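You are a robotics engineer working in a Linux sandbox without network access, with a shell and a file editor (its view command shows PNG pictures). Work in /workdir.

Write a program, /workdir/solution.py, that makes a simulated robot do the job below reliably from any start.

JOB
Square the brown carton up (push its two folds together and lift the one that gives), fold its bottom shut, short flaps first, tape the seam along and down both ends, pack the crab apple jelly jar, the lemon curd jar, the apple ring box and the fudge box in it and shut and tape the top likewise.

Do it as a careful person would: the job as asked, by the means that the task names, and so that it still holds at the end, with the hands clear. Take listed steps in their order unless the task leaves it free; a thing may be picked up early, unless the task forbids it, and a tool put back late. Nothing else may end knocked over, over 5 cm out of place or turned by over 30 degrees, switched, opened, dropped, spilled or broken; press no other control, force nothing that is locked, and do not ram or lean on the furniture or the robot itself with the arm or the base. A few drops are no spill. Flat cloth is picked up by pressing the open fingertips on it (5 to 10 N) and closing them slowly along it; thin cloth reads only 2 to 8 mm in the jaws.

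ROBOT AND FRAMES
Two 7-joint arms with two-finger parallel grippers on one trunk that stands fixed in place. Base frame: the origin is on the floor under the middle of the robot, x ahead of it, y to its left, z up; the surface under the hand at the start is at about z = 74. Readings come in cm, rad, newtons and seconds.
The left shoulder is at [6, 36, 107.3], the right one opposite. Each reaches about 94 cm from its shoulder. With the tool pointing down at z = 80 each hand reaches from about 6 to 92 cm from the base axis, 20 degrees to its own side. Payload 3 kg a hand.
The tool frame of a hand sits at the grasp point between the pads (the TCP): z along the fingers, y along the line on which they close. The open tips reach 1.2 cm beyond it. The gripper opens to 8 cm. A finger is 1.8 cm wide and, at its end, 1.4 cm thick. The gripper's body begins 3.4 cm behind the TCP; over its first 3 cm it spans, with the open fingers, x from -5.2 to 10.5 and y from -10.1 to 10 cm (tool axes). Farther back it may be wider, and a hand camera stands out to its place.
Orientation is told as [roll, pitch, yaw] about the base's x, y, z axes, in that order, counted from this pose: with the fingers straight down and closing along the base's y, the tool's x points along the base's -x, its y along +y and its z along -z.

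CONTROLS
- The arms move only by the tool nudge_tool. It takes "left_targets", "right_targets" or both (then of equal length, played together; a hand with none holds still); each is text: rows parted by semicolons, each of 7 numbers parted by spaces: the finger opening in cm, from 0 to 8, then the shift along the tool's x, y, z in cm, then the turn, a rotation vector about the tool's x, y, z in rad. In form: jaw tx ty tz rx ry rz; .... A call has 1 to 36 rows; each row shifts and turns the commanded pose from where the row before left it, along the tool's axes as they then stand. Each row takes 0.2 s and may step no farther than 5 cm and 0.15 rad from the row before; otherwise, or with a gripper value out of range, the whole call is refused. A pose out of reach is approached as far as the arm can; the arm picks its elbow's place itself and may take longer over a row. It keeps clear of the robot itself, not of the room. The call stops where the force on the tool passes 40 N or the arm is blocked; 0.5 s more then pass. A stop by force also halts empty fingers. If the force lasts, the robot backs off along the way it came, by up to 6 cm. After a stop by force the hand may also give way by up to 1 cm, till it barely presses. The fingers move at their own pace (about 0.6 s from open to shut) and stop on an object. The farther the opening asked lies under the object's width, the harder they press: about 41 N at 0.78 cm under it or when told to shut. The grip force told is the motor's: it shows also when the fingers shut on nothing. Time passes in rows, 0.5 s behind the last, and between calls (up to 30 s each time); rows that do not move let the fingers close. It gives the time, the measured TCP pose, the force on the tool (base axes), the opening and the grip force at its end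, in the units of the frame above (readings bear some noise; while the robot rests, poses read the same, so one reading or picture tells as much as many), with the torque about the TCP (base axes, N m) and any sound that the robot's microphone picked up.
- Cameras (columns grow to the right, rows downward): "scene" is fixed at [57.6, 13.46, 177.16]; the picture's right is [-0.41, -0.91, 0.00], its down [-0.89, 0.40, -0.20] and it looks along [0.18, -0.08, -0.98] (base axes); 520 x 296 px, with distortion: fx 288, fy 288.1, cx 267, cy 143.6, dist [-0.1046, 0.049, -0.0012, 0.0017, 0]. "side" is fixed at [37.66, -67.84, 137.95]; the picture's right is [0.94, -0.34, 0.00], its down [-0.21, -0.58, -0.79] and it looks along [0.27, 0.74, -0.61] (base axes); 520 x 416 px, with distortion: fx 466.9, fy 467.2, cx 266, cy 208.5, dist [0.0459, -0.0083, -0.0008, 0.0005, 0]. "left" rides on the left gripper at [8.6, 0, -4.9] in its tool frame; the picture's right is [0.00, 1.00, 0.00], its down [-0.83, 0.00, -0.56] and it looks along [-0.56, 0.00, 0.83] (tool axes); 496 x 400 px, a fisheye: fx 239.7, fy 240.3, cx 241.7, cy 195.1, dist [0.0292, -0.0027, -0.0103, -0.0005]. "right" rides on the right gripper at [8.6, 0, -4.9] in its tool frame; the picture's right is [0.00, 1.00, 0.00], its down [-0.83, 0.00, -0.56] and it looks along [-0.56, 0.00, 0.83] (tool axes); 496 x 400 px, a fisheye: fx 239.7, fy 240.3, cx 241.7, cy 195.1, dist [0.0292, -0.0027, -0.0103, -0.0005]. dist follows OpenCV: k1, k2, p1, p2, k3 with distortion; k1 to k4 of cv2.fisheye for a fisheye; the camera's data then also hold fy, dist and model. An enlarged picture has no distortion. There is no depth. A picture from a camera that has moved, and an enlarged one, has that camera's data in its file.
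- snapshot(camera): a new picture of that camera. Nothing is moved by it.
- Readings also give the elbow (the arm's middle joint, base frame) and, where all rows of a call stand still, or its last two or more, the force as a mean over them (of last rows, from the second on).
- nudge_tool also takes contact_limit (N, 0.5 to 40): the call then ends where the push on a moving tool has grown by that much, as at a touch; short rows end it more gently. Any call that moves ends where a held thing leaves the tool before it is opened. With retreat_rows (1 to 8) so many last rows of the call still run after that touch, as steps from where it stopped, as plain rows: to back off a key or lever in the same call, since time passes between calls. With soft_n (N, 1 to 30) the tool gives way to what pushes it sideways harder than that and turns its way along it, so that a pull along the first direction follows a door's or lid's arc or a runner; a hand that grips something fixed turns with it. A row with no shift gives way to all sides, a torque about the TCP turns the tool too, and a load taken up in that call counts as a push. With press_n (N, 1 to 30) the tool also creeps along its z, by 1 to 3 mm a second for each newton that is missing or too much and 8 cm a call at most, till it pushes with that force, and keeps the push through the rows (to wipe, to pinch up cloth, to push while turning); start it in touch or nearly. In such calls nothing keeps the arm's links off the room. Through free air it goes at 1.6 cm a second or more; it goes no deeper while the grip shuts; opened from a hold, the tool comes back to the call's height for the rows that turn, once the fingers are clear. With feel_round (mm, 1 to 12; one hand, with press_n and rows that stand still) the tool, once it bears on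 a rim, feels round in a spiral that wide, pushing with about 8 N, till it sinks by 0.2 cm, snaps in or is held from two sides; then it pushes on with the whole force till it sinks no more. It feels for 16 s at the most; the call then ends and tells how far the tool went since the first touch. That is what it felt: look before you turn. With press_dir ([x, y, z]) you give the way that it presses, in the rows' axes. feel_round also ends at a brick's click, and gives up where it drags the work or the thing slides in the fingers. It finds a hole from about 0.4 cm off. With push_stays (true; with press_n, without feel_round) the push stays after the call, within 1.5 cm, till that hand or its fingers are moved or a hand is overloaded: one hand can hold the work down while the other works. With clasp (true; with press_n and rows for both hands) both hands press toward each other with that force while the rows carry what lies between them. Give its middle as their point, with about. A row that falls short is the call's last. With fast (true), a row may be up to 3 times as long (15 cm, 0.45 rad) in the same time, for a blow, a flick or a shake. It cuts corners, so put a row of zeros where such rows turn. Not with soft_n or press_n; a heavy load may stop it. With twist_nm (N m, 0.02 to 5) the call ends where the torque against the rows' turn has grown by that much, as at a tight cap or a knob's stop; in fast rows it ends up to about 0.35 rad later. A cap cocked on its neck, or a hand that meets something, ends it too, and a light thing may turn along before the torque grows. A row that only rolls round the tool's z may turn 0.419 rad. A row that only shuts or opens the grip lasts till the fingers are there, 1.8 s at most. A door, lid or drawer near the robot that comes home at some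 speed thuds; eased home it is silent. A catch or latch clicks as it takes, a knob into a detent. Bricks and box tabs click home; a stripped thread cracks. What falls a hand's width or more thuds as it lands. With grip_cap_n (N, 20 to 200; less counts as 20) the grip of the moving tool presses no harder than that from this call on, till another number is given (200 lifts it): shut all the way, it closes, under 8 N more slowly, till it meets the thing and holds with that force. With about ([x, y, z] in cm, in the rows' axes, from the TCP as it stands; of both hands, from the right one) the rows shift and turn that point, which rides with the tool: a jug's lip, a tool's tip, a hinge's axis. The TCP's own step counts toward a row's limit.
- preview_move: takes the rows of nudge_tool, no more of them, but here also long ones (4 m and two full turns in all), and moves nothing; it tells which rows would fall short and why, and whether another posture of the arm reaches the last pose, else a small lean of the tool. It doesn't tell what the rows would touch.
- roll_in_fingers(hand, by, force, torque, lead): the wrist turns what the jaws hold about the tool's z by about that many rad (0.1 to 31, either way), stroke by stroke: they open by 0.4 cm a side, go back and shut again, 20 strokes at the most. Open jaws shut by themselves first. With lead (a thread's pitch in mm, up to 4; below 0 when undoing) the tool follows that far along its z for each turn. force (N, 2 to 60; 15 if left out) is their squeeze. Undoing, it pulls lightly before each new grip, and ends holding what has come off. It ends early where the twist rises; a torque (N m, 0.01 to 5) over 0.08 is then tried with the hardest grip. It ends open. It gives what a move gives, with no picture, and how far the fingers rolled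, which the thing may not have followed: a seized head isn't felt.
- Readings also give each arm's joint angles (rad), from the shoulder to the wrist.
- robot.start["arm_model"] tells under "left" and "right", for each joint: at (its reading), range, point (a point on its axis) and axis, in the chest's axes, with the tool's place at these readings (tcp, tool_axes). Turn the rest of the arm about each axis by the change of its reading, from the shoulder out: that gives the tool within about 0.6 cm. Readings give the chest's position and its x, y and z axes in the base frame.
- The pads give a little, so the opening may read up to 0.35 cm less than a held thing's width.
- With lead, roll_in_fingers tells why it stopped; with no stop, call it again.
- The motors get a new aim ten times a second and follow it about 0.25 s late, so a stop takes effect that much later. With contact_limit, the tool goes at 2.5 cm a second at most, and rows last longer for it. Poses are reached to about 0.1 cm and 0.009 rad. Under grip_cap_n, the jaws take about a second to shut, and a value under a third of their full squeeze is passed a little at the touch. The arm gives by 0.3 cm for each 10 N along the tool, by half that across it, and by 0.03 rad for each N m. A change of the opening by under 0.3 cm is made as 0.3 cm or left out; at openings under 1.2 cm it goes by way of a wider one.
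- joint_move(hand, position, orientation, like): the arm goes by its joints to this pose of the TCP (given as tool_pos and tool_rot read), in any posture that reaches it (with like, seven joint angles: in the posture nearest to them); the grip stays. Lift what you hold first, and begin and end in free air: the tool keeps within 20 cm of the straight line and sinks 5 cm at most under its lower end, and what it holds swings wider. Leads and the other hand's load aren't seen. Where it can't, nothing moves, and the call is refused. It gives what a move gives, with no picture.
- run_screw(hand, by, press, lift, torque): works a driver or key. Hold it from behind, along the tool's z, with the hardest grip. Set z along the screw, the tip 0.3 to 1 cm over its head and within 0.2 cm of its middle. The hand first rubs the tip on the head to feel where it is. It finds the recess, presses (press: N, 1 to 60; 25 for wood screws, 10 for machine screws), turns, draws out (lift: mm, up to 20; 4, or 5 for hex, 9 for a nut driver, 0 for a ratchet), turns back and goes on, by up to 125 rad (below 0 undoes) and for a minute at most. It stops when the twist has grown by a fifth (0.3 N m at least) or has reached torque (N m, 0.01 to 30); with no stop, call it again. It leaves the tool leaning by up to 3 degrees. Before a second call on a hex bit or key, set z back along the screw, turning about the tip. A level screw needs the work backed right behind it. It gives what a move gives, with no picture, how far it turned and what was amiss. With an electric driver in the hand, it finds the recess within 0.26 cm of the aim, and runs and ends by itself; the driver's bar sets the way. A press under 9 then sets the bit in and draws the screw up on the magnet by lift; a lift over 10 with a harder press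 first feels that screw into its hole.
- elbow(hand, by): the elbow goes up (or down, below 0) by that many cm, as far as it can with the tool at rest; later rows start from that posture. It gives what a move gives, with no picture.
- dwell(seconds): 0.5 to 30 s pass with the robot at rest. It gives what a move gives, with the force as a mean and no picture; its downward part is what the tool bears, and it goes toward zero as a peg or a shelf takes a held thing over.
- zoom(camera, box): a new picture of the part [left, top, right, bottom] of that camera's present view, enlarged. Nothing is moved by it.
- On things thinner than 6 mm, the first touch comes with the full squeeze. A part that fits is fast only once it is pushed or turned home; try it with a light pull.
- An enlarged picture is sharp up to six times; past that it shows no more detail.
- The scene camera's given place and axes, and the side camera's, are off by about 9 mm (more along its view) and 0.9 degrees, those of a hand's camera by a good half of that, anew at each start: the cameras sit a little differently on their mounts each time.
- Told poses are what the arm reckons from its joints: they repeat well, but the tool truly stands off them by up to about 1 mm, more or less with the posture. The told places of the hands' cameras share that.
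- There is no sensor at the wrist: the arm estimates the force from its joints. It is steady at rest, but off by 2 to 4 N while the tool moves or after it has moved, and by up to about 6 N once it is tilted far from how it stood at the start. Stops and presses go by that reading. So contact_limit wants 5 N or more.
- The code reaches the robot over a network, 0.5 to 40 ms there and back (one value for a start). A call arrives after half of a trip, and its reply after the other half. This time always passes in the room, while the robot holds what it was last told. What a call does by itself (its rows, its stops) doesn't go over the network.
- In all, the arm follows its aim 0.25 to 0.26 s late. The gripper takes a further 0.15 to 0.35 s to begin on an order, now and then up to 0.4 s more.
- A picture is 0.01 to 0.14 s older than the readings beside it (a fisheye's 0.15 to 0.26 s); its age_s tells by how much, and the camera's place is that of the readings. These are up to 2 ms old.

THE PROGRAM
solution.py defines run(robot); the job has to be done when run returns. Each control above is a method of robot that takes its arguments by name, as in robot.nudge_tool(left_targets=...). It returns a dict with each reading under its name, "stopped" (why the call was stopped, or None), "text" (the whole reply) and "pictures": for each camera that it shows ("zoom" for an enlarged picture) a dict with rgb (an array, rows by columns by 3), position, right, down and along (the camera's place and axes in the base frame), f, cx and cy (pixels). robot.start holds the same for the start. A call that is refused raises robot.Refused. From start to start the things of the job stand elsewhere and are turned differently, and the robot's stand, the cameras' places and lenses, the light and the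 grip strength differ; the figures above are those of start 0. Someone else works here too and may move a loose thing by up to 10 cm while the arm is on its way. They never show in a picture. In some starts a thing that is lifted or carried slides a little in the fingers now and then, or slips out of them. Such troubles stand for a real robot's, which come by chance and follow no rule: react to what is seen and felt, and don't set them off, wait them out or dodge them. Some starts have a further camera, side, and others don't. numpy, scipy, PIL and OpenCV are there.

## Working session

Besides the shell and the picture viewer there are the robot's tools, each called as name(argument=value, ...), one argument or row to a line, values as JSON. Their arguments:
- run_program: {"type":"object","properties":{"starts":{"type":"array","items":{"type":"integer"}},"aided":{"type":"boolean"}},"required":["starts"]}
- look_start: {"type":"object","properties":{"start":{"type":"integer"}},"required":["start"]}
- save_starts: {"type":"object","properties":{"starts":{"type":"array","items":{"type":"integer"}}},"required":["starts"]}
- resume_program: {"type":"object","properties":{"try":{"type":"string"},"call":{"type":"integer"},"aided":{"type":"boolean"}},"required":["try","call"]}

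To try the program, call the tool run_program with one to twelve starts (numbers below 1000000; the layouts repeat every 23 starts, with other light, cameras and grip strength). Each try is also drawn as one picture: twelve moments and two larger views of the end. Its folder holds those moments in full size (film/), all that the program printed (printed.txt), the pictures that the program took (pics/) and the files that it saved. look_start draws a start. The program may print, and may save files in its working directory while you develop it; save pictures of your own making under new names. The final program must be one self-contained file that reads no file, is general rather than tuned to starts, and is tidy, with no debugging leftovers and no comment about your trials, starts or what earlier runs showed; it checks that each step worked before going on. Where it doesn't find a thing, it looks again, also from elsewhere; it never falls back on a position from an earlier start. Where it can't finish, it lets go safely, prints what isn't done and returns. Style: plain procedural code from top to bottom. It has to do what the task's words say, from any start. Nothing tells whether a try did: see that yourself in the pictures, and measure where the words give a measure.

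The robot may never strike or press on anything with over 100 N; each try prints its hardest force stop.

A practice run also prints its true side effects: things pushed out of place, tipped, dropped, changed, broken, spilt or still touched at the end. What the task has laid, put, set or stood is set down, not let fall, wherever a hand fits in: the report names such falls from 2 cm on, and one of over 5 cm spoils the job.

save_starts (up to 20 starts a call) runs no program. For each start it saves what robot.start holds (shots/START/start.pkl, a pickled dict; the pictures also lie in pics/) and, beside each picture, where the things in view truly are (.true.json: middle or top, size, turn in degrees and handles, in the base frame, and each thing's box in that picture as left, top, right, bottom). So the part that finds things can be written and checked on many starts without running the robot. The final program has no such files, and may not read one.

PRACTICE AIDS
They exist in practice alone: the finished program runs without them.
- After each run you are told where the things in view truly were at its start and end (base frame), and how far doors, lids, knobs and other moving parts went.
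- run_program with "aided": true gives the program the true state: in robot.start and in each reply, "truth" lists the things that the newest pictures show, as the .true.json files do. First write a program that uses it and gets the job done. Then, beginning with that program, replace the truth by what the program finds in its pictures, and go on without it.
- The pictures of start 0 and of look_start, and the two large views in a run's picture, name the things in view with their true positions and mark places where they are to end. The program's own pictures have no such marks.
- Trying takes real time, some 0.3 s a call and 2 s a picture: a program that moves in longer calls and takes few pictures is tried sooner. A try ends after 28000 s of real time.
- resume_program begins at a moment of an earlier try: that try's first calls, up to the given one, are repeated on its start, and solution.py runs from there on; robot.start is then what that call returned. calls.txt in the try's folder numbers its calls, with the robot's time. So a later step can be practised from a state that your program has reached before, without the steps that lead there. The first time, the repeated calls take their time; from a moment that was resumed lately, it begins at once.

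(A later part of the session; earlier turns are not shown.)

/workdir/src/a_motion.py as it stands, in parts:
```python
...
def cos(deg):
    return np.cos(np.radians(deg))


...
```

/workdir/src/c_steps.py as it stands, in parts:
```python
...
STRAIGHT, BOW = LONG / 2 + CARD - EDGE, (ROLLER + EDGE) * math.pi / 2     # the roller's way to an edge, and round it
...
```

```bash
cd /workdir; sed -n 300,560p src/c_steps.py
```

```text
    travel({h: short_flap_pose(q, hinge, SIDE[h], start, 6.0, 2.0) for h in HANDS}, hinge + FLAP + 5, jaw=8)
    both(hands, np.linspace(start, most, 30), step=0.7)
    wait(12)
    log('shorts down')
    both(hands, np.arange(most, 50, -8), step=1.0)
    follow({h: [shifted(h, 2 * SIDE[h] * heading(q[2]) + 3 * UP), shifted(h, 3 * SIDE[h] * heading(q[2]) + 9 * UP)] for h in HANDS})


def long_flap_tool(place, side, lean):
    return rot(heading(place[2]), -side * lean) @ down(place[2] - side * 90)


def on_long_edge(place, hinge, side, angle, off, along):
    """The ends of the leaning fingers on a long flap's free edge, which folds it without tipping the carton."""
    r = long_flap_tool(place, side, np.interp(angle, [10, 40], [25, 35]))
    edge = at(place, along, side * (SHORT / 2 - FLAP * sin(angle) + CARD * cos(angle)), hinge + FLAP * cos(angle) + CARD * sin(angle))
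    return edge + 0.2 * r[:, 0] - (TIP + off) * r[:, 2], r


def on_long_face(place, hinge, side, angle, radius, off, along, lean=35):
    r = long_flap_tool(place, side, lean)
    normal = side * heading(place[2] + 90) * cos(angle) + UP * sin(angle)
    spot = at(place, along, side * (SHORT / 2 - radius * sin(angle)), hinge + radius * cos(angle))
    return spot + (CARD + off + FINGER * abs(r[:, 0] @ normal)) * normal - TIP * r[:, 2], r


def fold_long(hand, q, hinge):
    side = SIDE[hand]
    start, along = min(q[6 - side], 40), 2.0 if side > 0 else 0.0
    travel({hand: on_long_edge(q, hinge, side, start, 2.0, along)}, hinge + FLAP + 5, jaw=4)
    go(hand, *[on_long_edge(q, hinge, side, angle, -0.1, along) for angle in np.arange(start, 43, 2)],
       *[on_long_face(q, hinge, side, angle, np.interp(angle, [50, 90], [6.3, 4.2]), np.interp(angle, [60, 90], [0, -0.55]), along)
         for angle in range(50, 91, 4)], step=0.6)


def fold_longs(q, hinge):
    """One hand holds both short flaps down until the first long flap lies on them."""
    def hold(z):
        r = rot(heading(q[2]), 12) @ down(q[2] + 90)
        return at(q, 0, -3.1, hinge + z + FINGER * sin(12)) - TIP * r[:, 2], r

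    rest()
    travel({'right': hold(5.5)}, hinge + FLAP + 5, jaw=8)
    go('right', hold(-0.15), step=0.6)
    log('held')
    fold_long('left', q, hinge)
    log('left long')
    go('right', hold(2), hold(9), step=1.5)
    fold_long('right', q, hinge)
    wait(10)
    log('right long')
    follow({h: [shifted(h, 7 * UP)] for h in HANDS}, step=1.0)


def shut(q, hinge):
    for _ in tries('the short flaps do not stay folded'):
        attempt(fold_shorts, q, hinge, 120 if hinge == ON_FLAPS else 108)
        q = see_upright(with_flaps(q, shorts=60), hinge)
        if min(q[4], q[6]) > 47:
            break
    for _ in tries('the long flaps do not stay folded'):
        attempt(fold_longs, q, hinge)
        q = see_upright(with_flaps(q, 88, 45), hinge)
        if min(q[5], q[7]) > 28:
            return q


def flap_root(place, hinge, long, side):
    """The middle of a flap's hinge, and the yaw in which the flap opens."""
    yaw = place[2] + (90 if long else 0) + (0 if side > 0 else 180)
    return at([*place[:2], yaw], (SHORT if long else LONG) / 2, 0, hinge if long else hinge - STEP), yaw


def inside_flap(place, long, side, angle, off=0.0):
    """A fingertip on the inner face of a flap that is opened outward by an angle."""
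    root, yaw = flap_root(place, ON_BASE, long, side)
    out = heading(yaw)
    r = rot(np.cross(UP, out), np.interp(angle, [10, 70], [20, 0] if long else [0, -15] if side > 0 else [20, -15])) @ down(yaw + 180)
    normal = UP * sin(angle) - out * cos(angle)
    return root + 5.5 * (out * sin(angle) + UP * cos(angle)) + (off + FINGER * abs(r[:, 0] @ normal)) * normal - TIP * r[:, 2], r


def splay(q, long):
    def hands(side, angle):
        return inside_flap(q, long, side, angle)

    travel({h: inside_flap(q, long, SIDE[h], 0, 1.2) for h in HANDS}, ON_BASE + FLAP + 4, jaw=4)
    both(hands, np.arange(0, 126, 5), step=0.8)
    wait(3)
    both(hands, np.arange(125, 50, -10), step=1.2)
    follow({h: [shifted(h, 7 * UP)] for h in HANDS})


def outside_flap(place, long, side, angle, off=0.0):
    """The side of the shut fingers against the edge of a flap that hangs outward, or their tip on its outer face."""
    root, yaw = flap_root(place, ON_BASE, long, side)
    out, along = heading(yaw), heading(yaw + 90)
    lean = np.interp(angle, [-35, 25], [0, 35 if long else 12])
    swing = np.interp(angle, [-50, -10], [15, 0]) * np.sign(along @ (root - shoulder('left' if side > 0 else 'right')))
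    r = rot(along, lean) @ rot(out, swing) @ down(yaw + 180)
    radial, normal = UP * cos(angle) - out * sin(angle), UP * sin(angle) + out * cos(angle)
    sunk = r[:, 2] if angle + lean < 0 else -radial
    return root + FLAP * radial + CARD * normal + 1.7 * sunk + (FINGER + off) * r[:, 0] - TIP * r[:, 2], r


def raise_flaps(q, long):
    def hands(side, angle):
        return outside_flap(q, long, side, angle)

    start, most = min(q[4 + long], q[6 + long]), 14 if long else 12
    travel({h: outside_flap(q, long, SIDE[h], start, 1.2) for h in HANDS}, ON_BASE + FLAP + 4, jaw=0)
    both(hands, np.linspace(start, most, 21), step=0.8)
    both(hands, np.linspace(most, -25, 5), step=1.2)
    follow({h: [shifted(h, 5 * UP)] for h in HANDS})


def open_top(q):
    """Bend the top flaps far out, since the hands are wider than the carton."""
    for _ in tries('the top flaps do not stay open'):
        for long in (0, 1):
            if max(q[4 + long], q[6 + long]) > -55:
                attempt(splay, q, long)
        q = see_upright(with_flaps(q, -71, -71), ON_BASE)
        if max(q[4:]) < -55:
            return q


def raise_top(q):
    for _ in tries('the top flaps do not stay up'):
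        for long in (0, 1):
            if min(q[4 + long], q[6 + long]) < -22:
                attempt(raise_flaps, q, long)
        q = see_upright(with_flaps(q, -11, -11), ON_BASE)
        if min(q[4:]) > -22:
            return q


# ---------------------------------------------------------------- the tape

GUN_IN_HAND = np.array([[cos(GUN_TILT), 0, sin(GUN_TILT)], [0, -1, 0], [sin(GUN_TILT), 0, -cos(GUN_TILT)]])
EDGE = 1.1                  # the carton's top edges are as good as rounded by so much
STRAIGHT, BOW = LONG / 2 + CARD - EDGE, (ROLLER + EDGE) * math.pi / 2     # the roller's way to an edge, and round it
TAIL = 5.0                  # how far the tape goes down the ends

# The handle's lean along that way. The roller is drawn over the near edge and led over the far one: pushed end-on, it jams.
LEANS = ((-14.5, -12.5, -11.2, -9.75, 2.5, 8.3, 9.9, 11.5, 13.4), (-16, -8, 12, 38, 38, -15, -15, 20, 58))


def gun_grip(lift=0.0):
    return at(S['gun'], GRIP_AT[0], 0, GUN_AXIS + GRIP_AT[2] + lift), rot(UP, S['gun'][2]) @ GUN_IN_HAND.T


def take_gun():
    travel({'left': gun_grip(20)}, 26, jaw=6)
    S['gun'] = find_gun(look('left'))
    go('left', gun_grip(6))
    go('left', gun_grip(1), gun_grip(), step=1.0)
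    go('left', jaw=0, grip_cap_n=200)
    go('left', gun_grip(2), gun_grip(16), step=1.5)
    S['roller'] = ROLLER_AT - GRIP_AT
    look('left')


def return_gun():
    travel({'left': gun_grip(8)}, 42)
    go('left', gun_grip(1), step=1.5)
    go('left', gun_grip(), step=0.4)
    go('left', jaw=6)
    go('left', gun_grip(14))


def gun_pose(place, roller, lean, push):
    """The hand's pose with the roller at a point and the handle leaning ahead, set off so that the roller pushes with a force."""
    ahead = heading(place[2])
    x, y = -UP * cos(lean) - ahead * sin(lean), UP * sin(lean) - ahead * cos(lean)
    gun = np.column_stack([x, y, np.cross(x, y)])
    arm, r = gun @ S['roller'], gun @ GUN_IN_HAND.T
    give = 0.025 * push + 0.015 * r[:, 2] * (r[:, 2] @ push) + 0.0003 * np.cross(np.cross(arm, push), arm)
    return roller - arm + give, r


def on_seam(place, hinge, s, push, off=0.0, lean=None):
    """The gun with its roller s cm along the seam from the middle, round the edges and down the ends."""
    bend = np.clip((abs(s) - STRAIGHT) / BOW, 0, 1) * 90
    normal = np.sign(s) * heading(place[2]) * sin(bend) + UP * cos(bend)
    inside = at(place, np.clip(s, -STRAIGHT, STRAIGHT), 0, hinge + CARD - 0.05 - EDGE - max(0.0, abs(s) - STRAIGHT - BOW))
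    return gun_pose(place, inside + (EDGE + ROLLER + off) * normal, lean or np.interp(s, *LEANS), -push * normal)


def touch_down(q, hinge, s, lean):
    """Lower the roller until it bears on the flaps, which tells how far it stands out of the hand."""
    free = force('left')[2]
    for off in np.arange(0.6, -1.3, -0.15):
        go('left', on_seam(q, hinge, s, 0, off, lean))
        if force('left')[2] - free > 6:
            p, r = pose('left')
            roller = p + r @ GUN_IN_HAND @ S['roller']
            S['roller'] = S['roller'] + [(roller[2] - (TABLE + hinge + CARD - 0.05 + ROLLER)) / cos(lean), 0, 0]
            log('touch %.2f %s' % (off, S['roller']))
            return
    raise Failed('the roller does not meet the flaps')


def tack(q, hinge):
    """While one hand holds the long flaps down at the near end, a short piece of tape fixes them at the other."""
    def holder(z):
        r = rot(heading(q[2] + 90), -20) @ down(q[2])
        return at(q, -8.5, 0, hinge + z) - r @ [FINGER, 0, TIP], r

    travel({'right': holder(8)}, hinge + FLAP + 4, jaw=8)
    go('right', holder(1.5), step=0.6)
    go('right', jaw=4.5)
    go('right', holder(0.05), step=0.5)
    log('holder')
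    travel({'left': on_seam(q, hinge, 3, 0, 4, 20)}, hinge + 27, step=3, turn=0.1)
    go('left', on_seam(q, hinge, 3, 0, 1.0, 20), step=1.0)
    touch_down(q, hinge, 3, 20)
    go('left', *[on_seam(q, hinge, s, 12, lean=np.interp(s, [3, 5], [20, 35])) for s in np.arange(3.5, 7.6, 0.5)], turn=0.05)
    log('tack')
    go('left', shifted('left', 13 * UP), step=1.5)
    go('right', holder(2), holder(8), step=1.5)
    log('let go')


def lay_strip(q, hinge):
    """One strip up the near end, along the seam and down the far end, while the other hand steadies the carton."""
    def steady(off):
        return on_long_face(q, hinge, -1, 90, 1.8, off, -2.0, lean=38)

    end = STRAIGHT + BOW - EDGE + TAIL
    travel({'right': steady(4)}, hinge + 8, jaw=8)
    go('right', steady(-0.2), step=0.8)
    press('right', 13)
    log('steady')
    go('left', *[on_seam(q, hinge, s, 0, off, LEANS[1][0]) for s, off in ((-9, 5), (-12, 3), (-end, 2))], step=3, turn=0.1)
    go('left', on_seam(q, hinge, -end, 11), step=0.4)
    glog('near wall', q, hinge)
    B = [-end, -15.5, -13.5, -12.5, -11.5, -10.5, -9.5, -7, 2.5, 5.5, 8.3, 10, 11, 12, 13, 14, end]
    for lo, hi in zip(B, B[1:]):
        go('left', *[on_seam(q, hinge, s, 11) for s in np.linspace(lo, hi, round((hi - lo) * 2) + 1)[1:]], turn=0.05)
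        glog('s %.1f' % hi, q, hinge)
    go('left', on_seam(q, hinge, end, 6, lean=40), turn=0.04)
    glog('cut', q, hinge)
    go('left', shifted('left', 3 * heading(q[2])), shifted('left', 3 * heading(q[2]) + 16 * UP), step=1.5)
    go('right', steady(5), step=1.5)


def seal(q, hinge):
    rest('left', swing=0.1)
    rest('right')
    take_gun()
    tack(q, hinge)
    lay_strip(q, hinge)
    rest('right')
    return_gun()
    rest('left')
    return see_upright(with_flaps(q, 90, 90), hinge)
```

```bash
cd /workdir; cat src/b_vision.py src/b2_find.py; cat vis/v.py
```

```text
# ---------------------------------------------------------------- pictures

FOCAL, CENTRE, SIZE = 280.0, np.array([400.0, 190.0]), (800, 350)
SIGHT = 13.0                # a view is aimed so far above its camera's axis, which keeps the fingers out of it
CAMERA_AT, CAMERA_TILT = np.array([8.6, 0.0, -4.9]), 34.0
PIXELS = np.dstack([*((np.mgrid[:SIZE[1], :SIZE[0]][::-1] - CENTRE[:, None, None]) / FOCAL), np.ones(SIZE[::-1])])
MOUNT = {hand: np.zeros(6) for hand in HANDS}       # by how much each camera is off its told place and axes


def make_view(hand, picture):
    """A hand camera's picture without its distortion, with its hues measured against the table's."""
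    tilt = rot([1, 0, 0], SIGHT)
    ray = PIXELS @ tilt.T
    spread = np.hypot(ray[..., 0], ray[..., 1]) + 1e-9
    angle = np.arctan2(spread, ray[..., 2])
    scale = angle * np.polyval([*picture['dist'][::-1], 1], angle ** 2) / spread
    rgb = cv2.remap(picture['rgb'].astype(np.float32), np.float32(ray[..., 0] * scale * picture['f'] + picture['cx']),
                    np.float32(ray[..., 1] * scale * picture['fy'] + picture['cy']), cv2.INTER_CUBIC)
    rgb = cv2.GaussianBlur(np.maximum(rgb, 0), (0, 0), 0.7)
    view = dict(hand=hand, rgb=rgb, eye=np.array(picture['position']),
                axes=tilt.T @ np.array([picture['right'], picture['down'], picture['along']]))
    level = np.log(cv2.GaussianBlur(rgb, (0, 0), 1.0) + 6)
    hue = level[..., [0, 2]] - level[..., [1]]
    x, y = on_plane(view, 0)
    green = (x > 58) & (x < 90) & (abs(y) < 55) & (hue.max(axis=2) < -0.05)
    if green.sum() > 3000:
        S['green', hand] = np.median(hue[green], axis=0)
    view['red'], view['blue'] = np.moveaxis(hue - S['green', hand], 2, 0)
    view['light'] = rgb.max(axis=2)
    return view


def camera(view, mount=None):
    mount = MOUNT[view['hand']] if mount is None else mount
    return view['eye'] + mount[:3] @ view['axes'], Rot.from_rotvec(np.radians(mount[3:])).as_matrix() @ view['axes']


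def project(view, points, mount=None):
    eye, axes = camera(view, mount)
    seen = (points - eye) @ axes.T
    return seen[..., :2] / np.maximum(seen[..., 2:], 0.5) * FOCAL + CENTRE


def on_plane(view, height):
    """For each pixel, the x and y that it shows at a height over the table."""
    eye, axes = camera(view)
    ray = PIXELS @ axes
    return np.moveaxis(eye[:2] + ray[..., :2] * (TABLE + height - eye[2]) / np.minimum(ray[..., 2:], -1e-3), 2, 0)


def sample(image, pixels):
    pixels = np.float32(pixels)
    return cv2.remap(np.float32(image), pixels[..., 0], pixels[..., 1], cv2.INTER_LINEAR)


# ---------------------------------------------------------------- models: lists of prisms, each as its two end faces

def block(origin, axes, *spans):
    (x0, x1), (y0, y1), (z0, z1) = spans
    return origin + np.array([[[x0, y0, z], [x1, y0, z], [x1, y1, z], [x0, y1, z]] for z in (z0, z1)]) @ np.array(axes)


def drum(origin, axes, centre, radius, span):
    ring = np.arange(0, 360, 18)
    return origin + np.array([np.column_stack([centre[0] + radius * cos(ring), centre[1] + radius * sin(ring), ring * 0 + z])
                              for z in span]) @ np.array(axes)


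def footing(place):
    return at(place, 0, 0, 0), (heading(place[2]), heading(place[2] + 90), UP)


def carton_walls(origin, along, across, axis, flaps, under):
    """The walls round an axis, with the flaps at the axis' end and at its start folded in by their angles."""
    corners = [origin + a * LONG / 2 * along + b * SHORT / 2 * across for a, b in ((1, -1), (1, 1), (-1, 1), (-1, -1), (1, -1))]
    solids = []
    for k, angle in enumerate(flaps):
        middle, run = (corners[k] + corners[k + 1]) / 2, unit(corners[k + 1] - corners[k])
        out = np.cross(run, axis)
        half, high = (LONG / 2, WALL / 2) if k % 2 else (SHORT / 2, WALL / 2 - STEP)
        solids.append(block(middle, (run, out, axis), (-half, half), (0, CARD), (-high, high)))
        for end, fold in ((axis, angle), (-axis, under)):
            solids.append(block(middle + high * end, (run, out * cos(fold) + end * sin(fold), end * cos(fold) - out * sin(fold)),
                                (SLOT - half, half - SLOT), (0, CARD), (0, FLAP)))
    return solids


def lying_carton(q):
    """The carton on a long wall: the place of its middle and the angle by which it is opened."""
    along = heading(q[2])
    across = UP * sin(q[3]) - along * cos(q[3])
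    return carton_walls(at(q, 0, 0, CARD + SHORT / 2 * sin(q[3])), along, across, np.cross(along, UP), [0] * 4, 0)


def upright_carton(q, hinge):
    """The carton on its open or its shut flaps: its place, its skew and the angles of its upper flaps."""
    return carton_walls(at(q, 0, 0, hinge - WALL / 2), heading(q[2]), heading(q[2] + 90 + q[3]), UP, q[4:], 0 if hinge > WALL + 3 else 90)


def good_model(q, size):
    if size[0] == size[1]:
        return [drum(*footing(q), (0, 0), size[0] / 2, (0, size[2]))]
    return [block(*footing(q), (-size[0] / 2, size[0] / 2), (-size[1] / 2, size[1] / 2), (0, size[2]))]


def gun_model(origin, axes):
    return [block(origin, axes, (-6, 7), (-1.1, 1.1), (-1.5, 1.5)), drum(origin, axes, ROLL_AT, 5.5, (-2.4, 2.4)),
            drum(origin, axes, ROLL_AT, 3.8, (-2.4, 2.5)), drum(origin, axes, ROLLER_AT, ROLLER, (-2.5, 2.5))]


def lying_gun(q):
    return gun_model(at(q, 0, 0, GUN_AXIS), footing(q)[1])


# ---------------------------------------------------------------- fitting models to views

def silhouette(view, solids, shrink=1):
    mask = np.zeros((SIZE[1] // shrink, SIZE[0] // shrink), np.uint8)
    for solid in solids:
        pixels = np.clip((project(view, solid.reshape(-1, 3)) + 0.5) / shrink - 0.5, -2000, 2000)
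        cv2.fillConvexPoly(mask, cv2.convexHull(np.int32(pixels * 8)), 1, shift=3)
    return mask > 0


def cover(views, scores, model, q, steps):
    """Change the model's numbers in ever finer steps until its silhouettes cover the most score."""
    scores = [cv2.resize(np.float32(score), (SIZE[0] // 2, SIZE[1] // 2), interpolation=cv2.INTER_AREA) for score in scores]

    def worth(numbers):
        solids = model(numbers)
        return sum(score[silhouette(view, solids, 2)].sum() for view, score in zip(views, scores))

    q = np.array(q, float)
    best = worth(q)
    for scale in (1, 0.5, 0.25, 0.12):
        for _ in range(8):
            before = best
            for change in np.vstack([np.diag(steps), -np.diag(steps)]) * scale:
                if change.any() and (value := worth(q + change)) > best:
                    q, best = q + change, value
            if best == before:
                break
    return q, best


def edge_points(view, solids):
    """Points on the edges that the view shows, as the two corners that they lie between and their share of the way."""
    corners = np.vstack([solid.reshape(-1, 3) for solid in solids])
    pairs, first = [], 0
    for solid in solids:
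        n = solid.shape[1]
        pairs += [(first + face + k, first + face + (k + 1) % n) for face in (0, n) for k in range(n)]
        pairs += [(first + k, first + n + k) for k in range(n) if n == 4]
        first += 2 * n
    pairs = np.array(pairs)
    counts = np.rint(np.linalg.norm(corners[pairs[:, 0]] - corners[pairs[:, 1]], axis=1) / 0.8).astype(int)
    share = np.concatenate([(np.arange(n) + 0.5) / max(n, 1) for n in counts])[:, None]
    start, end = np.repeat(pairs, counts, axis=0).T
    points = corners[start] * (1 - share) + corners[end] * share
    eye = camera(view)[0]
    pixels = project(view, points)
    seen = np.all((pixels > 12) & (pixels < np.array(SIZE) - 12), axis=1)
    for solid in solids:
        planes = ConvexHull(solid.reshape(-1, 3)).equations
        rate = (points - eye) @ planes[:, :3].T
        reach = -(planes[:, :3] @ eye + planes[:, 3] + 0.01) / np.where(abs(rate) < 1e-9, 1e-9, rate)
        seen &= np.where(rate < 0, reach, 0).max(axis=1) > np.where(rate >= 0, reach, 1).min(axis=1).clip(None, 1)
    return start[seen], end[seen], share[seen]


def edge_offsets(view, pixels, normals, sigma):
    """How far along its normal each point lies from the picture's edges nearby, and how sure that is."""
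    offsets = np.arange(-math.ceil(2.5 * sigma) - 2, math.ceil(2.5 * sigma) + 3)
    line = pixels[:, None] + offsets[None, :, None] * normals[:, None]
    beside = 1.5 * normals[:, None, ::-1] * [1, -1]
    level = np.log(sum(sample(view['rgb'], line + k * beside) for k in (-1, 0, 1)) / 3 + 20)
    slope = level[:, 2:] - level[:, :-2]
    mean = slope.mean(axis=2)
    strength = np.sqrt(mean ** 2 + 3 * ((slope - mean[..., None]) ** 2).sum(axis=2))
    before, here, after = strength[:, :-2], strength[:, 1:-1], strength[:, 2:]
    where = offsets[2:-2] + np.clip((before - after) / np.minimum(before - 2 * here + after, -1e-6) / 2, -0.5, 0.5)
    weight = ((here > before) & (here >= after)) * np.minimum(here / 0.25, 1) ** 2 * np.exp(-where ** 2 / (2 * sigma ** 2))
    total = weight.sum(axis=1)
    return (weight * where).sum(axis=1) / (total + 1e-9), total / (total + 0.15)


def fit_edges(views, model, q, doubt, sigmas=(4, 3, 2, 2, 1.4, 1.4, 1, 1), mount=None):
    """Move the model's edges onto those in the views; doubt tells how far each number may be off. Gives the share of edges found too."""
    q, start_q, doubt = np.array(q, float), np.array(q, float), np.array(doubt, float)
    for sigma in sigmas:
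        variants = [q] + list(q + 0.01 * np.diag(doubt))
        corners = [np.vstack([solid.reshape(-1, 3) for solid in model(v)]) for v in variants]
        normal_matrix, right_side, found = np.eye(len(q)), (start_q - q) / doubt, []
        for view in views:
            start, end, share = edge_points(view, model(q))
            if not len(start):
                continue
            pixels = np.array([project(view, c[start] * (1 - share) + c[end] * share, mount and mount(view, v))
                               for c, v in zip(corners, variants)])
            run = project(view, corners[0][start] * (0.99 - share) + corners[0][end] * (share + 0.01), mount and mount(view, q)) - pixels[0]
            normals = run[:, ::-1] * [1, -1] / (np.linalg.norm(run, axis=1, keepdims=True) + 1e-9)
            offset, sure = edge_offsets(view, pixels[0], normals, sigma)
            effect = ((pixels[1:] - pixels[0]) * normals).sum(axis=2) / 0.01
            normal_matrix += effect * sure @ effect.T / (3 * sigma) ** 2
            right_side += effect * sure @ offset / (3 * sigma) ** 2
            found.append(sure)
        q += np.linalg.solve(normal_matrix, right_side) * doubt
    return q, np.concatenate(found).mean() if found else 0.0


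# ---------------------------------------------------------------- finding things

GRID = np.dstack([*np.mgrid[40:101, -80:81], np.full((61, 161), TABLE)])      # the table's plane, cm by cm


def view_pose(eye, target):
    sight = np.asarray(target, float) - eye
    r = frame(sight, np.cross(UP, sight)) @ rot([0, 1, 0], CAMERA_TILT - SIGHT)
    return eye - r @ CAMERA_AT, r


def look(*hands):
    wait(0.5)
    return [make_view(h, S['robot'].snapshot(camera=h)['pictures'][h]) for h in hands or HANDS]


def coloured(view, colour):
    red, blue = view['red'], view['blue']
    return (view['light'] > 14) & {
        'table': lambda: (red > -0.12) & (red < 0.07 + 0.3 * blue) & (abs(blue) < 0.24),
        'brown': lambda: (red > 0.2) & (red < 0.7) & (blue < -0.02) & (red > 0.15 - 0.3 * blue),
        'orange': lambda: (red > 0.55) & (red < 1.05) & (blue < -0.6) & (red > 0.3 - 0.25 * blue),
        'red': lambda: (red > 0.6) & (blue > 0.6 - 0.75 * red) & (blue > -0.6) & (blue < 0.35),
        'yellow': lambda: (red > 0.05) & (red < 0.2 - 0.25 * blue) & (blue < -0.5),
        'green': lambda: (red < -0.1) & (blue < -0.28),
        'purple': lambda: (red > 0.2) & (blue > 0.38) & (blue > 0.6 * red),
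    }[colour]()


def over_table(view, height=0):
    x, y = on_plane(view, height)
    near, right, left = S['table']
    return (x > near) & (x < near + 42) & (y > right) & (y < left)


def on_grid(views, masks, height):
    """For each point of the grid, the share of the views seeing it in which it lies in the mask."""
    hits, seen = 0, 0
    for view, mask in zip(views, masks):
        pixels = project(view, GRID + height * UP)
        hits = hits + sample(cv2.blur(np.float32(mask), (3, 3)), pixels)
        seen = seen + sample(view['light'] > 3, pixels)
    return hits / np.maximum(seen, 1)


def densest(views, masks, height, radius):
    density = cv2.GaussianBlur(on_grid(views, masks, height), (0, 0), radius / 2)
    return GRID[np.unravel_index(density.argmax(), density.shape)][:2]


def find_table(views):
    """The table's near edge and its ends, and how far each point of the grid is from anything but bare table."""
    bare = np.uint8(on_grid(views, [coloured(v, 'table') for v in views], 0) > 0.45)
    _, labels, stats, _ = cv2.connectedComponentsWithStats(cv2.morphologyEx(bare, cv2.MORPH_OPEN, np.ones((3, 3))))
    top = np.isin(labels, [k for k, area in enumerate(stats[:, 4]) if k and area > 400])
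    if not top.any():
        raise Failed('the table is not to be seen')
    x, y = np.where(top, GRID[..., 0], 999), np.where(top, GRID[..., 1], np.nan)[22:45]
    S['table'] = np.percentile(x.min(axis=0)[top.any(axis=0)], 35), np.median(np.nanmin(y, axis=1)), np.median(np.nanmax(y, axis=1))
    S['room'] = cv2.distanceTransform(np.pad(np.uint8(top), 1), cv2.DIST_L2, 5)[1:-1, 1:-1]


def best_cover(views, scores, model, starts, steps):
    return max((cover(views, scores, model, q, steps) for q in starts), key=lambda result: result[1])[0]


def share_of(views, masks, solids):
    inside = [silhouette(view, solids) for view in views]
    return sum((mask & area).sum() for mask, area in zip(masks, inside)) / max(sum(area.sum() for area in inside), 400)


def find_gun(views):
    orange = [coloured(v, 'orange') & over_table(v, 5) for v in views]
    own = [coloured(v, 'red') | mask for v, mask in zip(views, orange)]
    scores = [np.where(mask, 1.0, -1.0) for mask in own]
    roll = densest(views, orange, 5, 8)
    place = best_cover(views, scores, lambda q: lying_gun([*(q[:2] - (rot(UP, q[2]) @ ROLL_AT)[:2]), q[2]]),
                       [[*roll, yaw] for yaw in range(-60, 61, 20)], [1, 1, 5])
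    place[:2] -= (rot(UP, place[2]) @ ROLL_AT)[:2]
    place, _ = fit_edges(views, lying_gun, place, [0.5, 0.5, 2])
    return place if share_of(views, own, lying_gun(place)[:1]) > 0.7 and share_of(views, own, lying_gun(place)[1:2]) > 0.7 else None


def find_good(name, views):
    size, colour = GOODS[name]['size'], GOODS[name]['colour']
    own = [coloured(v, colour) & over_table(v, 3) for v in views]
    if colour == 'red':
        own = [mask & ~(cv2.dilate(np.uint8(silhouette(v, lying_gun(S['gun']))), np.ones((13, 13))) > 0) for v, mask in zip(views, own)]
    scores = [np.where(mask, 1.0, np.where(coloured(v, 'table') | coloured(v, 'brown'), -1.0, 0.2)) for v, mask in zip(views, own)]
    middle = densest(views, own, size[2] * 0.6, 4)
    turn = 0 if size[0] == size[1] else 12

    def model(q):
        return good_model(q, size)

    place = best_cover(views, scores, model, [[*middle, yaw] for yaw in range(0, 180, 45 if turn else 180)], [1, 1, turn])
    place, _ = fit_edges(views, model, place, [0.3, 0.3, 4], sigmas=(3, 2, 2, 1.4))
    bare = share_of(views, [coloured(v, 'table') for v in views], model(place))
    return place if share_of(views, own, model(place)) > 0.25 and bare < 0.15 else None


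def carton_scores(views):
    scores = []
    for view in views:
        card = coloured(view, 'brown') | coloured(view, 'orange')
        scores.append(np.where(card, over_table(view), np.where(coloured(view, 'table'), -1.0, -0.3)))
    return scores


def calibrate(views):
    """Find the flat carton and, from how it looks from all sides, how each camera sits on its hand."""
    def model(q):
        return lying_carton([*q[:3], FLAT])

    def mount(view, q):
        return q[3:9] if view['hand'] == 'left' else q[9:]

    middle = densest(views, [coloured(v, 'brown') & over_table(v) for v in views], 1, 16)
    place = best_cover(views, carton_scores(views), model, [[*middle, yaw] for yaw in (60, 90, 120)], [2, 2, 6])
    q, found = fit_edges(views, model, [*place, *np.zeros(12)], [1, 1, 2] + [0.4] * 12, (7, 6, 5, 4, 3, 3, 2, 2, 1.4, 1.4, 1, 1), mount)
    MOUNT.update(left=q[3:9], right=q[9:])
    return np.array([*q[:3], FLAT]), found


def find_carton(views, model, guess, steps, doubt):
    q, _ = cover(views, carton_scores(views), model, guess, steps)
    return fit_edges(views, model, q, doubt)


import sys, pickle, json, glob, time
src=''.join(open('/workdir/src/'+f).read() for f in ('a_motion.py','b_vision.py'))
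import os
for f in ('b2_find.py','c_steps.py'):
    if os.path.exists('/workdir/src/'+f): src+=open('/workdir/src/'+f).read()
exec(compile(src,'sol','exec'))
from PIL import Image
np.set_printoptions(precision=2,suppress=True,linewidth=170)
def shot(s):
    st=pickle.load(open(f'/workdir/shots/{s}/start.pkl','rb'))
    T={}
    for f in glob.glob(f'/workdir/shots/{s}/pics/*.true.json'):
        for t in json.load(open(f))['things']: T[t['name'].replace('brown carton ','')]=t
    for h in HANDS: MOUNT[h][:]=0
    return [make_view(h,st['pictures'][h]) for h in HANDS],T
def flat_truth(T):
    if 'back wall' in T and 'left wall' in T:
        b,l=np.array(T['back wall']['centre']),np.array(T['left wall']['centre'])
        yaw=bearing(l-b); return np.array([*((b+l)/2-1.5*heading(yaw))[:2],yaw,2.0])
def draw(view,solids,k=2,crop=True,col=(0,255,255)):
    im=cv2.resize(np.clip(view['rgb'],0,255).astype(np.uint8),None,fx=k,fy=k,interpolation=cv2.INTER_CUBIC)
    if not solids: return im
    c=np.vstack([s.reshape(-1,3) for s in solids]); a,b,t=edge_points(view,solids)
    px=(project(view,c[a]*(1-t)+c[b]*t)+0.5)*k-0.5
    for p in px: cv2.circle(im,tuple(np.int32(p*8)),5,col,-1,cv2.LINE_AA,3)
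    if crop and len(px):
        lo=np.maximum(px.min(0)-25,0).astype(int); hi=(px.max(0)+25).astype(int); im=im[lo[1]:hi[1],lo[0]:hi[0]]
    return im
def sheet(ims,cols,name='/tmp/a.png',h=None,labels=None):
    if h: ims=[cv2.resize(i,(max(1,int(i.shape[1]*h/i.shape[0])),h),interpolation=cv2.INTER_AREA) for i in ims]
    H=max(i.shape[0] for i in ims); W=max(i.shape[1] for i in ims)
    out=np.zeros((H*math.ceil(len(ims)/cols),W*cols,3),np.uint8)
    for n,i in enumerate(ims):
        out[n//cols*H:n//cols*H+i.shape[0],n%cols*W:n%cols*W+i.shape[1]]=i
        if labels: cv2.putText(out,str(labels[n]),(n%cols*W+3,n//cols*H+14),0,0.5,(255,255,0),1)
    Image.fromarray(out).save(name)
def load(run,n):
    D=pickle.load(open(glob.glob(f'/workdir/runs/{run}*/look{n:02d}.pkl')[0],'rb'))
    MOUNT.update(D['mount'])
    for k in ('table','gun','goods'):
        if D.get(k) is not None: S[k]=D[k]
    for h in HANDS: S.setdefault(('green',h),np.array([-0.2,-0.3]))
    D['views']=[make_view(h,p) for h,p in D['pics'].items()]
    return D
def crop(view,solids,k=2,m=10):
    px=project(view,np.vstack([s.reshape(-1,3) for s in solids])); lo=np.maximum(px.min(0)-m,0).astype(int); hi=(px.max(0)+m).astype(int)
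    return cv2.resize(np.clip(view['rgb'][lo[1]:hi[1],lo[0]:hi[0]],0,255).astype(np.uint8),None,fx=k,fy=k,interpolation=cv2.INTER_CUBIC)
```

```bash
cd /workdir; ls runs | tail -12; cat runs/063*/printed.txt | cut -c1-200; ls runs/063*
```

```text
052_start42
053_start42
054_start42
055_start42
056_start24
057_start24
058_start24
059_start24
060_start24
061_start24
062_start24
063_start24
holder t339 l F[0, 1, -4] d[-0.02, 0.0, 0.02] g2.20 r F[-2, 0, 9] d[0.1, -0.06, 0.28] g4.40 
touch -0.45 [18.44427803 -3.35       -0.35      ] t356 l F[0, 2, 3] d[-0.15, 0.17, 0.34] g2.20 r F[0, 0, 8] d[0.09, -0.05, 0.23] g4.41  rip
tack t359 l F[0, 1, 3] d[-0.16, 0.04, 0.33] g2.20 r F[-1, 0, 8] d[0.09, -0.05, 0.23] g4.42  rip, rip
let go t363 l F[0, 1, -5] d[-0.14, 0.01, 0.06] g2.20 r F[-2, 0, -1] d[-0.07, -0.07, -0.09] g4.48  snap
steady t371 l F[0, 2, -4] d[-0.19, 0.02, 0.1] g2.20 r F[-2, 0, 13] d[0.0, 0.0, 0.0] g8.00 
near wall F [-5, 1, -4] d [-0.51, 0.25, 0.03] M [-12, 97, -28] g2.21 H[0.0, -0.1, -0.1] twist 1.0 tilt 0.7 roller -12.13 0.25 -4.64  rip
s -15.5 F [-3, 1, -4] d [-0.44, 0.2, 0.06] M [-7, 93, -32] g2.22 H[0.0, -0.1, -0.1] twist 1.1 tilt 0.6 roller -12.04 0.18 -2.84  rip
s -13.5 F [-4, 2, -4] d [-0.43, 0.21, 0.02] M [-18, 75, -11] g2.23 H[0.0, -0.1, -0.0] twist 1.2 tilt 0.5 roller -11.99 0.26 -0.87  rip
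s -12.5 F [-2, 2, -4] d [-0.44, 0.24, 0.0] M [-14, 64, -10] g2.23 H[0.0, -0.1, -0.1] twist 1.3 tilt 0.2 roller -11.96 0.15 -0.04 
s -11.5 F [-4, 0, -2] d [-0.35, 0.11, 0.12] M [-21, 59, -33] g2.23 H[0.0, -0.1, -0.0] twist 1.2 tilt 0.3 roller -11.49 0.04 0.73  rip
s -10.5 F [-2, 1, 2] d [-0.25, 0.14, 0.35] M [-15, 55, -22] g2.23 H[-0.0, -0.1, -0.1] twist 1.2 tilt 0.6 roller -10.75 0.26 1.39 
s -9.5 F [1, 1, 3] d [-0.11, 0.2, 0.26] M [-17, 34, -16] g2.21 H[-0.0, -0.1, -0.1] twist 0.8 tilt 0.4 roller -9.56 0.24 1.35 
s -7.0 F [-1, 0, 2] d [-0.12, 0.1, 0.29] M [-13, 31, -19] g2.21 H[0.0, 0.0, -0.1] twist 0.6 tilt 0.0 roller -7.02 -0.01 1.42  rip
s 2.5 F [1, 0, 2] d [-0.19, -0.04, 0.32] M [-20, 23, -12] g2.21 H[-0.0, -0.1, -0.1] twist 1.0 tilt 0.5 roller 2.31 -0.01 1.45  rip, rip, rip
s 5.5 F [2, 3, -1] d [-0.15, 0.04, 0.33] M [-1, -3, -24] g2.20 H[-0.1, 0.0, -0.1] twist -0.5 tilt 0.4 roller 5.54 0.06 1.51  rip
s 8.3 F [0, 1, 3] d [-0.3, 0.01, 0.41] M [-9, -67, -6] g2.19 H[0.0, -0.1, -0.1] twist 0.2 tilt 0.2 roller 7.92 -0.09 1.45  rip, rip
s 10.0 F [0, 2, 3] d [-0.27, 0.0, 0.45] M [-14, -76, -8] g2.19 H[0.0, 0.0, -0.0] twist -0.2 tilt -0.0 roller 9.64 -0.18 1.50  rip
s 11.0 F [0, 0, 6] d [-0.2, 0.01, 0.64] M [-21, -26, -23] g2.20 H[-0.0, 0.1, -0.1] twist -0.5 tilt 0.2 roller 10.28 -0.17 1.51 
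s 12.0 F [1, 0, 7] d [-0.24, -0.07, 0.83] M [-17, 35, -6] g2.19 H[-0.0, 0.0, 0.0] twist -0.1 tilt 0.4 roller 10.36 -0.02 1.44 
s 13.0 F [0, 2, 6] d [-0.2, -0.13, 0.69] M [-17, 72, -2] g2.25 H[-0.0, -0.1, -0.0] twist 1.6 tilt 0.3 roller 10.28 -0.16 1.30 
s 14.0 F [2, 1, 5] d [-0.17, -0.09, 0.68] M [-39, 97, -6] g2.34 H[-0.1, -0.4, -0.1] twist 4.3 tilt 0.4 roller 9.84 -0.15 1.32 
s 17.3 F [2, 0, 5] d [-0.23, -0.19, 0.69] M [-40, 134, 8] g2.84 H[0.3, -1.3, -0.3] twist 15.9 tilt 2.8 roller 7.57 0.43 1.48  rip
cut F [3, -1, 8] d [-0.18, -0.15, 0.8] M [-32, 170, 15] g3.10 H[0.5, -1.8, -0.6] twist 21.0 tilt 5.1 roller 5.34 1.13 1.43  rip
  look 1 t449 l off [-0.03  0.06  0.02] q [-0.8, 0.6, 1.2, 1.7, -0.1, 1.1, -1.3] r off [-0.02 -0.04  0.02] q [-0.8, -0.2, 1.1, 2.2, 0.6, 0.8, -1.0]
upright true [68.2, -1.0, 35.6, -2.6, 90.0, 90.3, 90.0, 90.3] err [-0.09, -0.08, 0.37, -0.21, 0.65, -1.38, 0.84, -1.19]
calls.txt
film
film.png
look01.pkl
pics
printed.txt
solution.py
```

```bash
mkdir -p /workdir/vis; cd /workdir; cat > vis/corner.py <<'E'
import numpy as np, math, itertools
sin=lambda d:np.sin(np.radians(d)); cos=lambda d:np.cos(np.radians(d))
R=1.2
P=np.array([(-10.85,-12),(-10.85,-0.4),(-10.2,0.3),(10.2,0.3),(10.85,-0.4),(10.85,-12)])
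B=[];N=[];K=[]
ns=[np.array([-(b-a)[1],(b-a)[0]])/np.linalg.norm(b-a) for a,b in zip(P,P[1:])]
for i,(a,b) in enumerate(zip(P,P[1:])):
    for t in np.arange(0,np.linalg.norm(b-a),0.02):
        k=a+(b-a)*t/np.linalg.norm(b-a); B.append(k+R*ns[i]); N.append(ns[i]); K.append(k)
    if i+1<len(ns):
        a0,a1=[math.atan2(n[0],n[1]) for n in ns[i:i+2]]
        for t in np.arange(a0,a1,0.016):
            n=np.array([math.sin(t),math.cos(t)]); B.append(b+R*n); N.append(n); K.append(b)
B=np.array(B);N=np.array(N);K=np.array(K)
def comp(lean):
    x=np.array([-sin(lean),-cos(lean)]); y=np.array([-cos(lean),sin(lean)])
    arm=18.4*x-3.35*y; t=np.array([arm[1],-arm[0]])
    return 0.028*np.eye(2)+0.004*np.outer(x,x)+0.0003*np.outer(t,t),t
def sim(path,err,drag=1.0):
    i=None; out=[]
    for p,lean in path:
        C,t=comp(lean); p=p+err
        j=np.linalg.norm(B-p,axis=1).argmin() if i is None else i
        p=p+C@(-drag*np.array([N[j][1],-N[j][0]]))
        Ci=np.linalg.inv(C); E=np.einsum('ij,jk,ik->i',B-p,Ci,B-p)
        while 0<j<len(B)-1 and min(E[j-1],E[j+1])<E[j]: j+= 1 if E[j+1]<E[j-1] else -1
        F=Ci@(B[j]-p); f=F@N[j]
        if f<=0: i=None; out.append((*p,0,0,j))
        else: i=j; out.append((*B[j],f,abs(t@F),j))
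    return np.array(out)
def score(path,ea=0.4,ez=0.25,need=3.5):
    r=[]
    for e in itertools.product((-ea,0,ea),(-ez,0,ez)):
        o=sim(path,np.array(e)); s=o[o[:,2]>need]
        j=s[:,4].astype(int)
        r.append((o[:,2].max(),o[:,3].max(),np.linalg.norm(np.diff(K[j],axis=0),axis=1).max(),np.linalg.norm(np.diff(B[j],axis=0),axis=1).max(),s[0,1],s[-1,1]))
    return np.array(r)
EDGE=1.1; ST=10.85-EDGE; BOW=(R+EDGE)*math.pi/2
def mk(leans,push,off,s0=-17.3,s1=17.3):
    path=[]
    for s in np.arange(s0,s1,0.1):
        bend=np.clip((abs(s)-ST)/BOW,0,1)*90; n=np.array([np.sign(s)*sin(bend),cos(bend)])
        c=np.array([np.clip(s,-ST,ST),0.3-EDGE-max(0,abs(s)-ST-BOW)])+(EDGE+R+np.interp(s,*off))*n
        l=np.interp(s,*leans); path.append((c-comp(l)[0]@n*np.interp(s,*push),l))
    return path
np.set_printoptions(precision=1,suppress=True,linewidth=170)
if __name__=='__main__':
    L0=((-14.5,-12.5,-11.2,-9.75,2.5,8.3,9.9,11.5,13.4),(-16,-8,12,38,38,-15,-15,20,58))
    def show(t,r): print(t,'maxF',r[:,0].max().round(1),'maxM',r[:,1].max().round(0),'gapK',r[:,2],'gapB',r[:,3].max().round(1),'ends',r[:,4].max().round(1),r[:,5].max().round(1))
    show('old far',score(mk(L0,((0,1),(11,11)),((0,1),(0,0)),0)))
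    show('old near',score(mk(L0,((0,1),(11,11)),((0,1),(0,0)),s1=0)))
    for name,L in (('38-58',((9.75,13.4),(38,58))),('58',((5,9),(38,58))),('lead',((2.5,8.3,11,13.4),(38,-15,-15,58))),('20',((2.5,8.3,11,13.4),(38,20,20,58)))):
        for lo in (7,5,3,1):
          for a in (10.3,11.0):
            show(f'{name} lo{lo} a{a}',score(mk(L,((9.3,a,12.6,13.8),(9,lo,lo,8)),((0,1),(0,0)),0)))
E
python3 vis/corner.py
```

```text
old far maxF 66.9 maxM 924.0 gapK [0.1 0.1 1.7 0.1 0.1 1.7 0.1 0.1 1.7] gapB 1.7 ends 1.5 1.5
old near maxF 21.2 maxM 246.0 gapK [0.1 0.1 0.1 0.1 0.1 0.1 0.2 0.2 0.2] gapB 1.0 ends -4.4 1.5
38-58 lo7 a10.3 maxF 68.5 maxM 949.0 gapK [0.1 0.1 1.2 0.4 0.1 1.2 0.3 1.3 1.2] gapB 2.8 ends 1.5 1.5
38-58 lo7 a11.0 maxF 68.5 maxM 949.0 gapK [0.1 0.1 1.1 0.4 0.1 1.2 0.3 1.3 1.2] gapB 2.8 ends 1.5 1.5
38-58 lo5 a10.3 maxF 68.5 maxM 949.0 gapK [0.1 0.4 1.2 0.3 0.1 1.4 0.1 1.4 0.1] gapB 2.7 ends 1.5 1.5
38-58 lo5 a11.0 maxF 68.5 maxM 949.0 gapK [0.1 0.4 1.2 0.3 0.1 1.4 0.2 1.4 0.1] gapB 2.5 ends 1.5 1.5
38-58 lo3 a10.3 maxF 68.5 maxM 949.0 gapK [0.1 0.4 1.2 0.1 0.7 1.6 0.1 1.4 0.1] gapB 3.0 ends 1.5 1.5
38-58 lo3 a11.0 maxF 68.5 maxM 949.0 gapK [0.1 0.2 1.2 0.2 0.7 1.6 0.1 1.4 0.1] gapB 2.7 ends 1.5 1.5
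38-58 lo1 a10.3 maxF 16.0 maxM 174.0 gapK [0.6 0.8 1.2 0.3 1.3 1.6 0.1 1.4 0.1] gapB 3.1 ends 1.5 1.5
38-58 lo1 a11.0 maxF 16.0 maxM 174.0 gapK [0.6 0.1 1.2 0.3 1.  1.6 0.1 1.4 0.1] gapB 3.0 ends 1.5 1.5
58 lo7 a10.3 maxF 68.5 maxM 949.0 gapK [0.1 0.7 0.7 0.2 0.1 0.7 0.1 1.3 1. ] gapB 2.2 ends 1.5 1.5
58 lo7 a11.0 maxF 68.5 maxM 949.0 gapK [0.1 0.7 0.7 0.2 0.1 0.6 0.2 1.2 1. ] gapB 2.1 ends 1.5 1.5
58 lo5 a10.3 maxF 30.7 maxM 178.0 gapK [0.6 0.4 0.8 0.1 0.1 1.1 0.1 1.4 0.1] gapB 2.6 ends 1.5 1.5
58 lo5 a11.0 maxF 30.7 maxM 178.0 gapK [0.6 0.4 0.6 0.1 0.1 1.  0.1 1.4 0.1] gapB 2.4 ends 1.5 1.5
58 lo3 a10.3 maxF 27.8 maxM 174.0 gapK [0.4 0.5 0.9 0.1 0.7 1.3 0.1 1.4 0.1] gapB 2.9 ends 1.5 1.5
58 lo3 a11.0 maxF 27.8 maxM 174.0 gapK [0.4 0.2 0.7 0.1 0.7 1.2 0.1 1.4 0.1] gapB 2.6 ends 1.5 1.5
58 lo1 a10.3 maxF 18.1 maxM 174.0 gapK [0.3 0.8 1.  0.2 1.2 1.4 0.1 1.4 0.1] gapB 3.0 ends 1.5 1.5
58 lo1 a11.0 maxF 18.1 maxM 174.0 gapK [0.3 0.4 0.8 0.2 1.  1.3 0.1 1.4 0.1] gapB 2.8 ends 1.5 1.5
lead lo7 a10.3 maxF 17.0 maxM 196.0 gapK [0.1 0.1 4.5 0.1 0.1 4.5 0.1 0.4 4.5] gapB 4.5 ends 1.5 -0.4
lead lo7 a11.0 maxF 17.9 maxM 196.0 gapK [0.1 0.1 4.5 0.1 0.1 4.5 0.1 0.4 4.5] gapB 4.5 ends 1.5 -0.4
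lead lo5 a10.3 maxF 16.9 maxM 174.0 gapK [0.1 0.1 4.5 0.1 0.1 4.5 0.1 1.4 4.5] gapB 4.5 ends 1.5 1.5
lead lo5 a11.0 maxF 16.9 maxM 174.0 gapK [0.1 0.1 4.5 0.1 0.1 4.5 0.1 1.4 4.5] gapB 4.5 ends 1.5 1.4
lead lo3 a10.3 maxF 16.9 maxM 174.0 gapK [0.1 0.1 4.5 0.1 0.7 4.5 0.1 1.4 4.5] gapB 4.5 ends 1.5 1.5
lead lo3 a11.0 maxF 16.9 maxM 174.0 gapK [0.1 0.1 4.5 0.1 0.7 4.5 0.1 1.4 4.5] gapB 4.5 ends 1.5 1.5
lead lo1 a10.3 maxF 16.9 maxM 174.0 gapK [0.1 0.2 4.5 1.  1.  4.5 0.1 1.4 4.5] gapB 4.5 ends 1.5 1.5
lead lo1 a11.0 maxF 16.9 maxM 174.0 gapK [0.1 0.1 4.5 1.  1.  4.5 0.1 1.4 4.5] gapB 4.5 ends 1.5 1.5
20 lo7 a10.3 maxF 68.5 maxM 949.0 gapK [0.1 0.1 7.4 0.1 0.1 7.4 0.1 1.  7.7] gapB 8.9 ends 1.5 1.5
20 lo7 a11.0 maxF 68.5 maxM 949.0 gapK [0.1 0.1 7.4 0.1 0.1 7.4 0.1 1.  7.7] gapB 8.9 ends 1.5 1.5
20 lo5 a10.3 maxF 68.5 maxM 949.0 gapK [0.1 0.1 7.6 0.3 0.1 7.8 0.1 1.4 0.1] gapB 8.7 ends 1.5 1.5
20 lo5 a11.0 maxF 68.5 maxM 949.0 gapK [0.1 0.1 7.6 0.3 0.1 7.8 0.1 1.4 0.1] gapB 8.7 ends 1.5 1.5
20 lo3 a10.3 maxF 68.5 maxM 949.0 gapK [0.1 0.1 7.8 0.1 0.5 8.1 0.1 1.4 0.1] gapB 9.0 ends 1.5 1.5
20 lo3 a11.0 maxF 68.5 maxM 949.0 gapK [0.1 0.1 7.8 0.1 0.5 8.1 0.1 1.4 0.1] gapB 9.0 ends 1.5 1.5
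20 lo1 a10.3 maxF 68.5 maxM 949.0 gapK [0.1 0.5 7.8 0.3 1.  8.1 0.1 1.4 0.1] gapB 9.3 ends 1.5 1.5
20 lo1 a11.0 maxF 68.5 maxM 949.0 gapK [0.1 0.1 7.8 0.3 1.  8.1 0.1 1.4 0.1] gapB 9.3 ends 1.5 1.5
```

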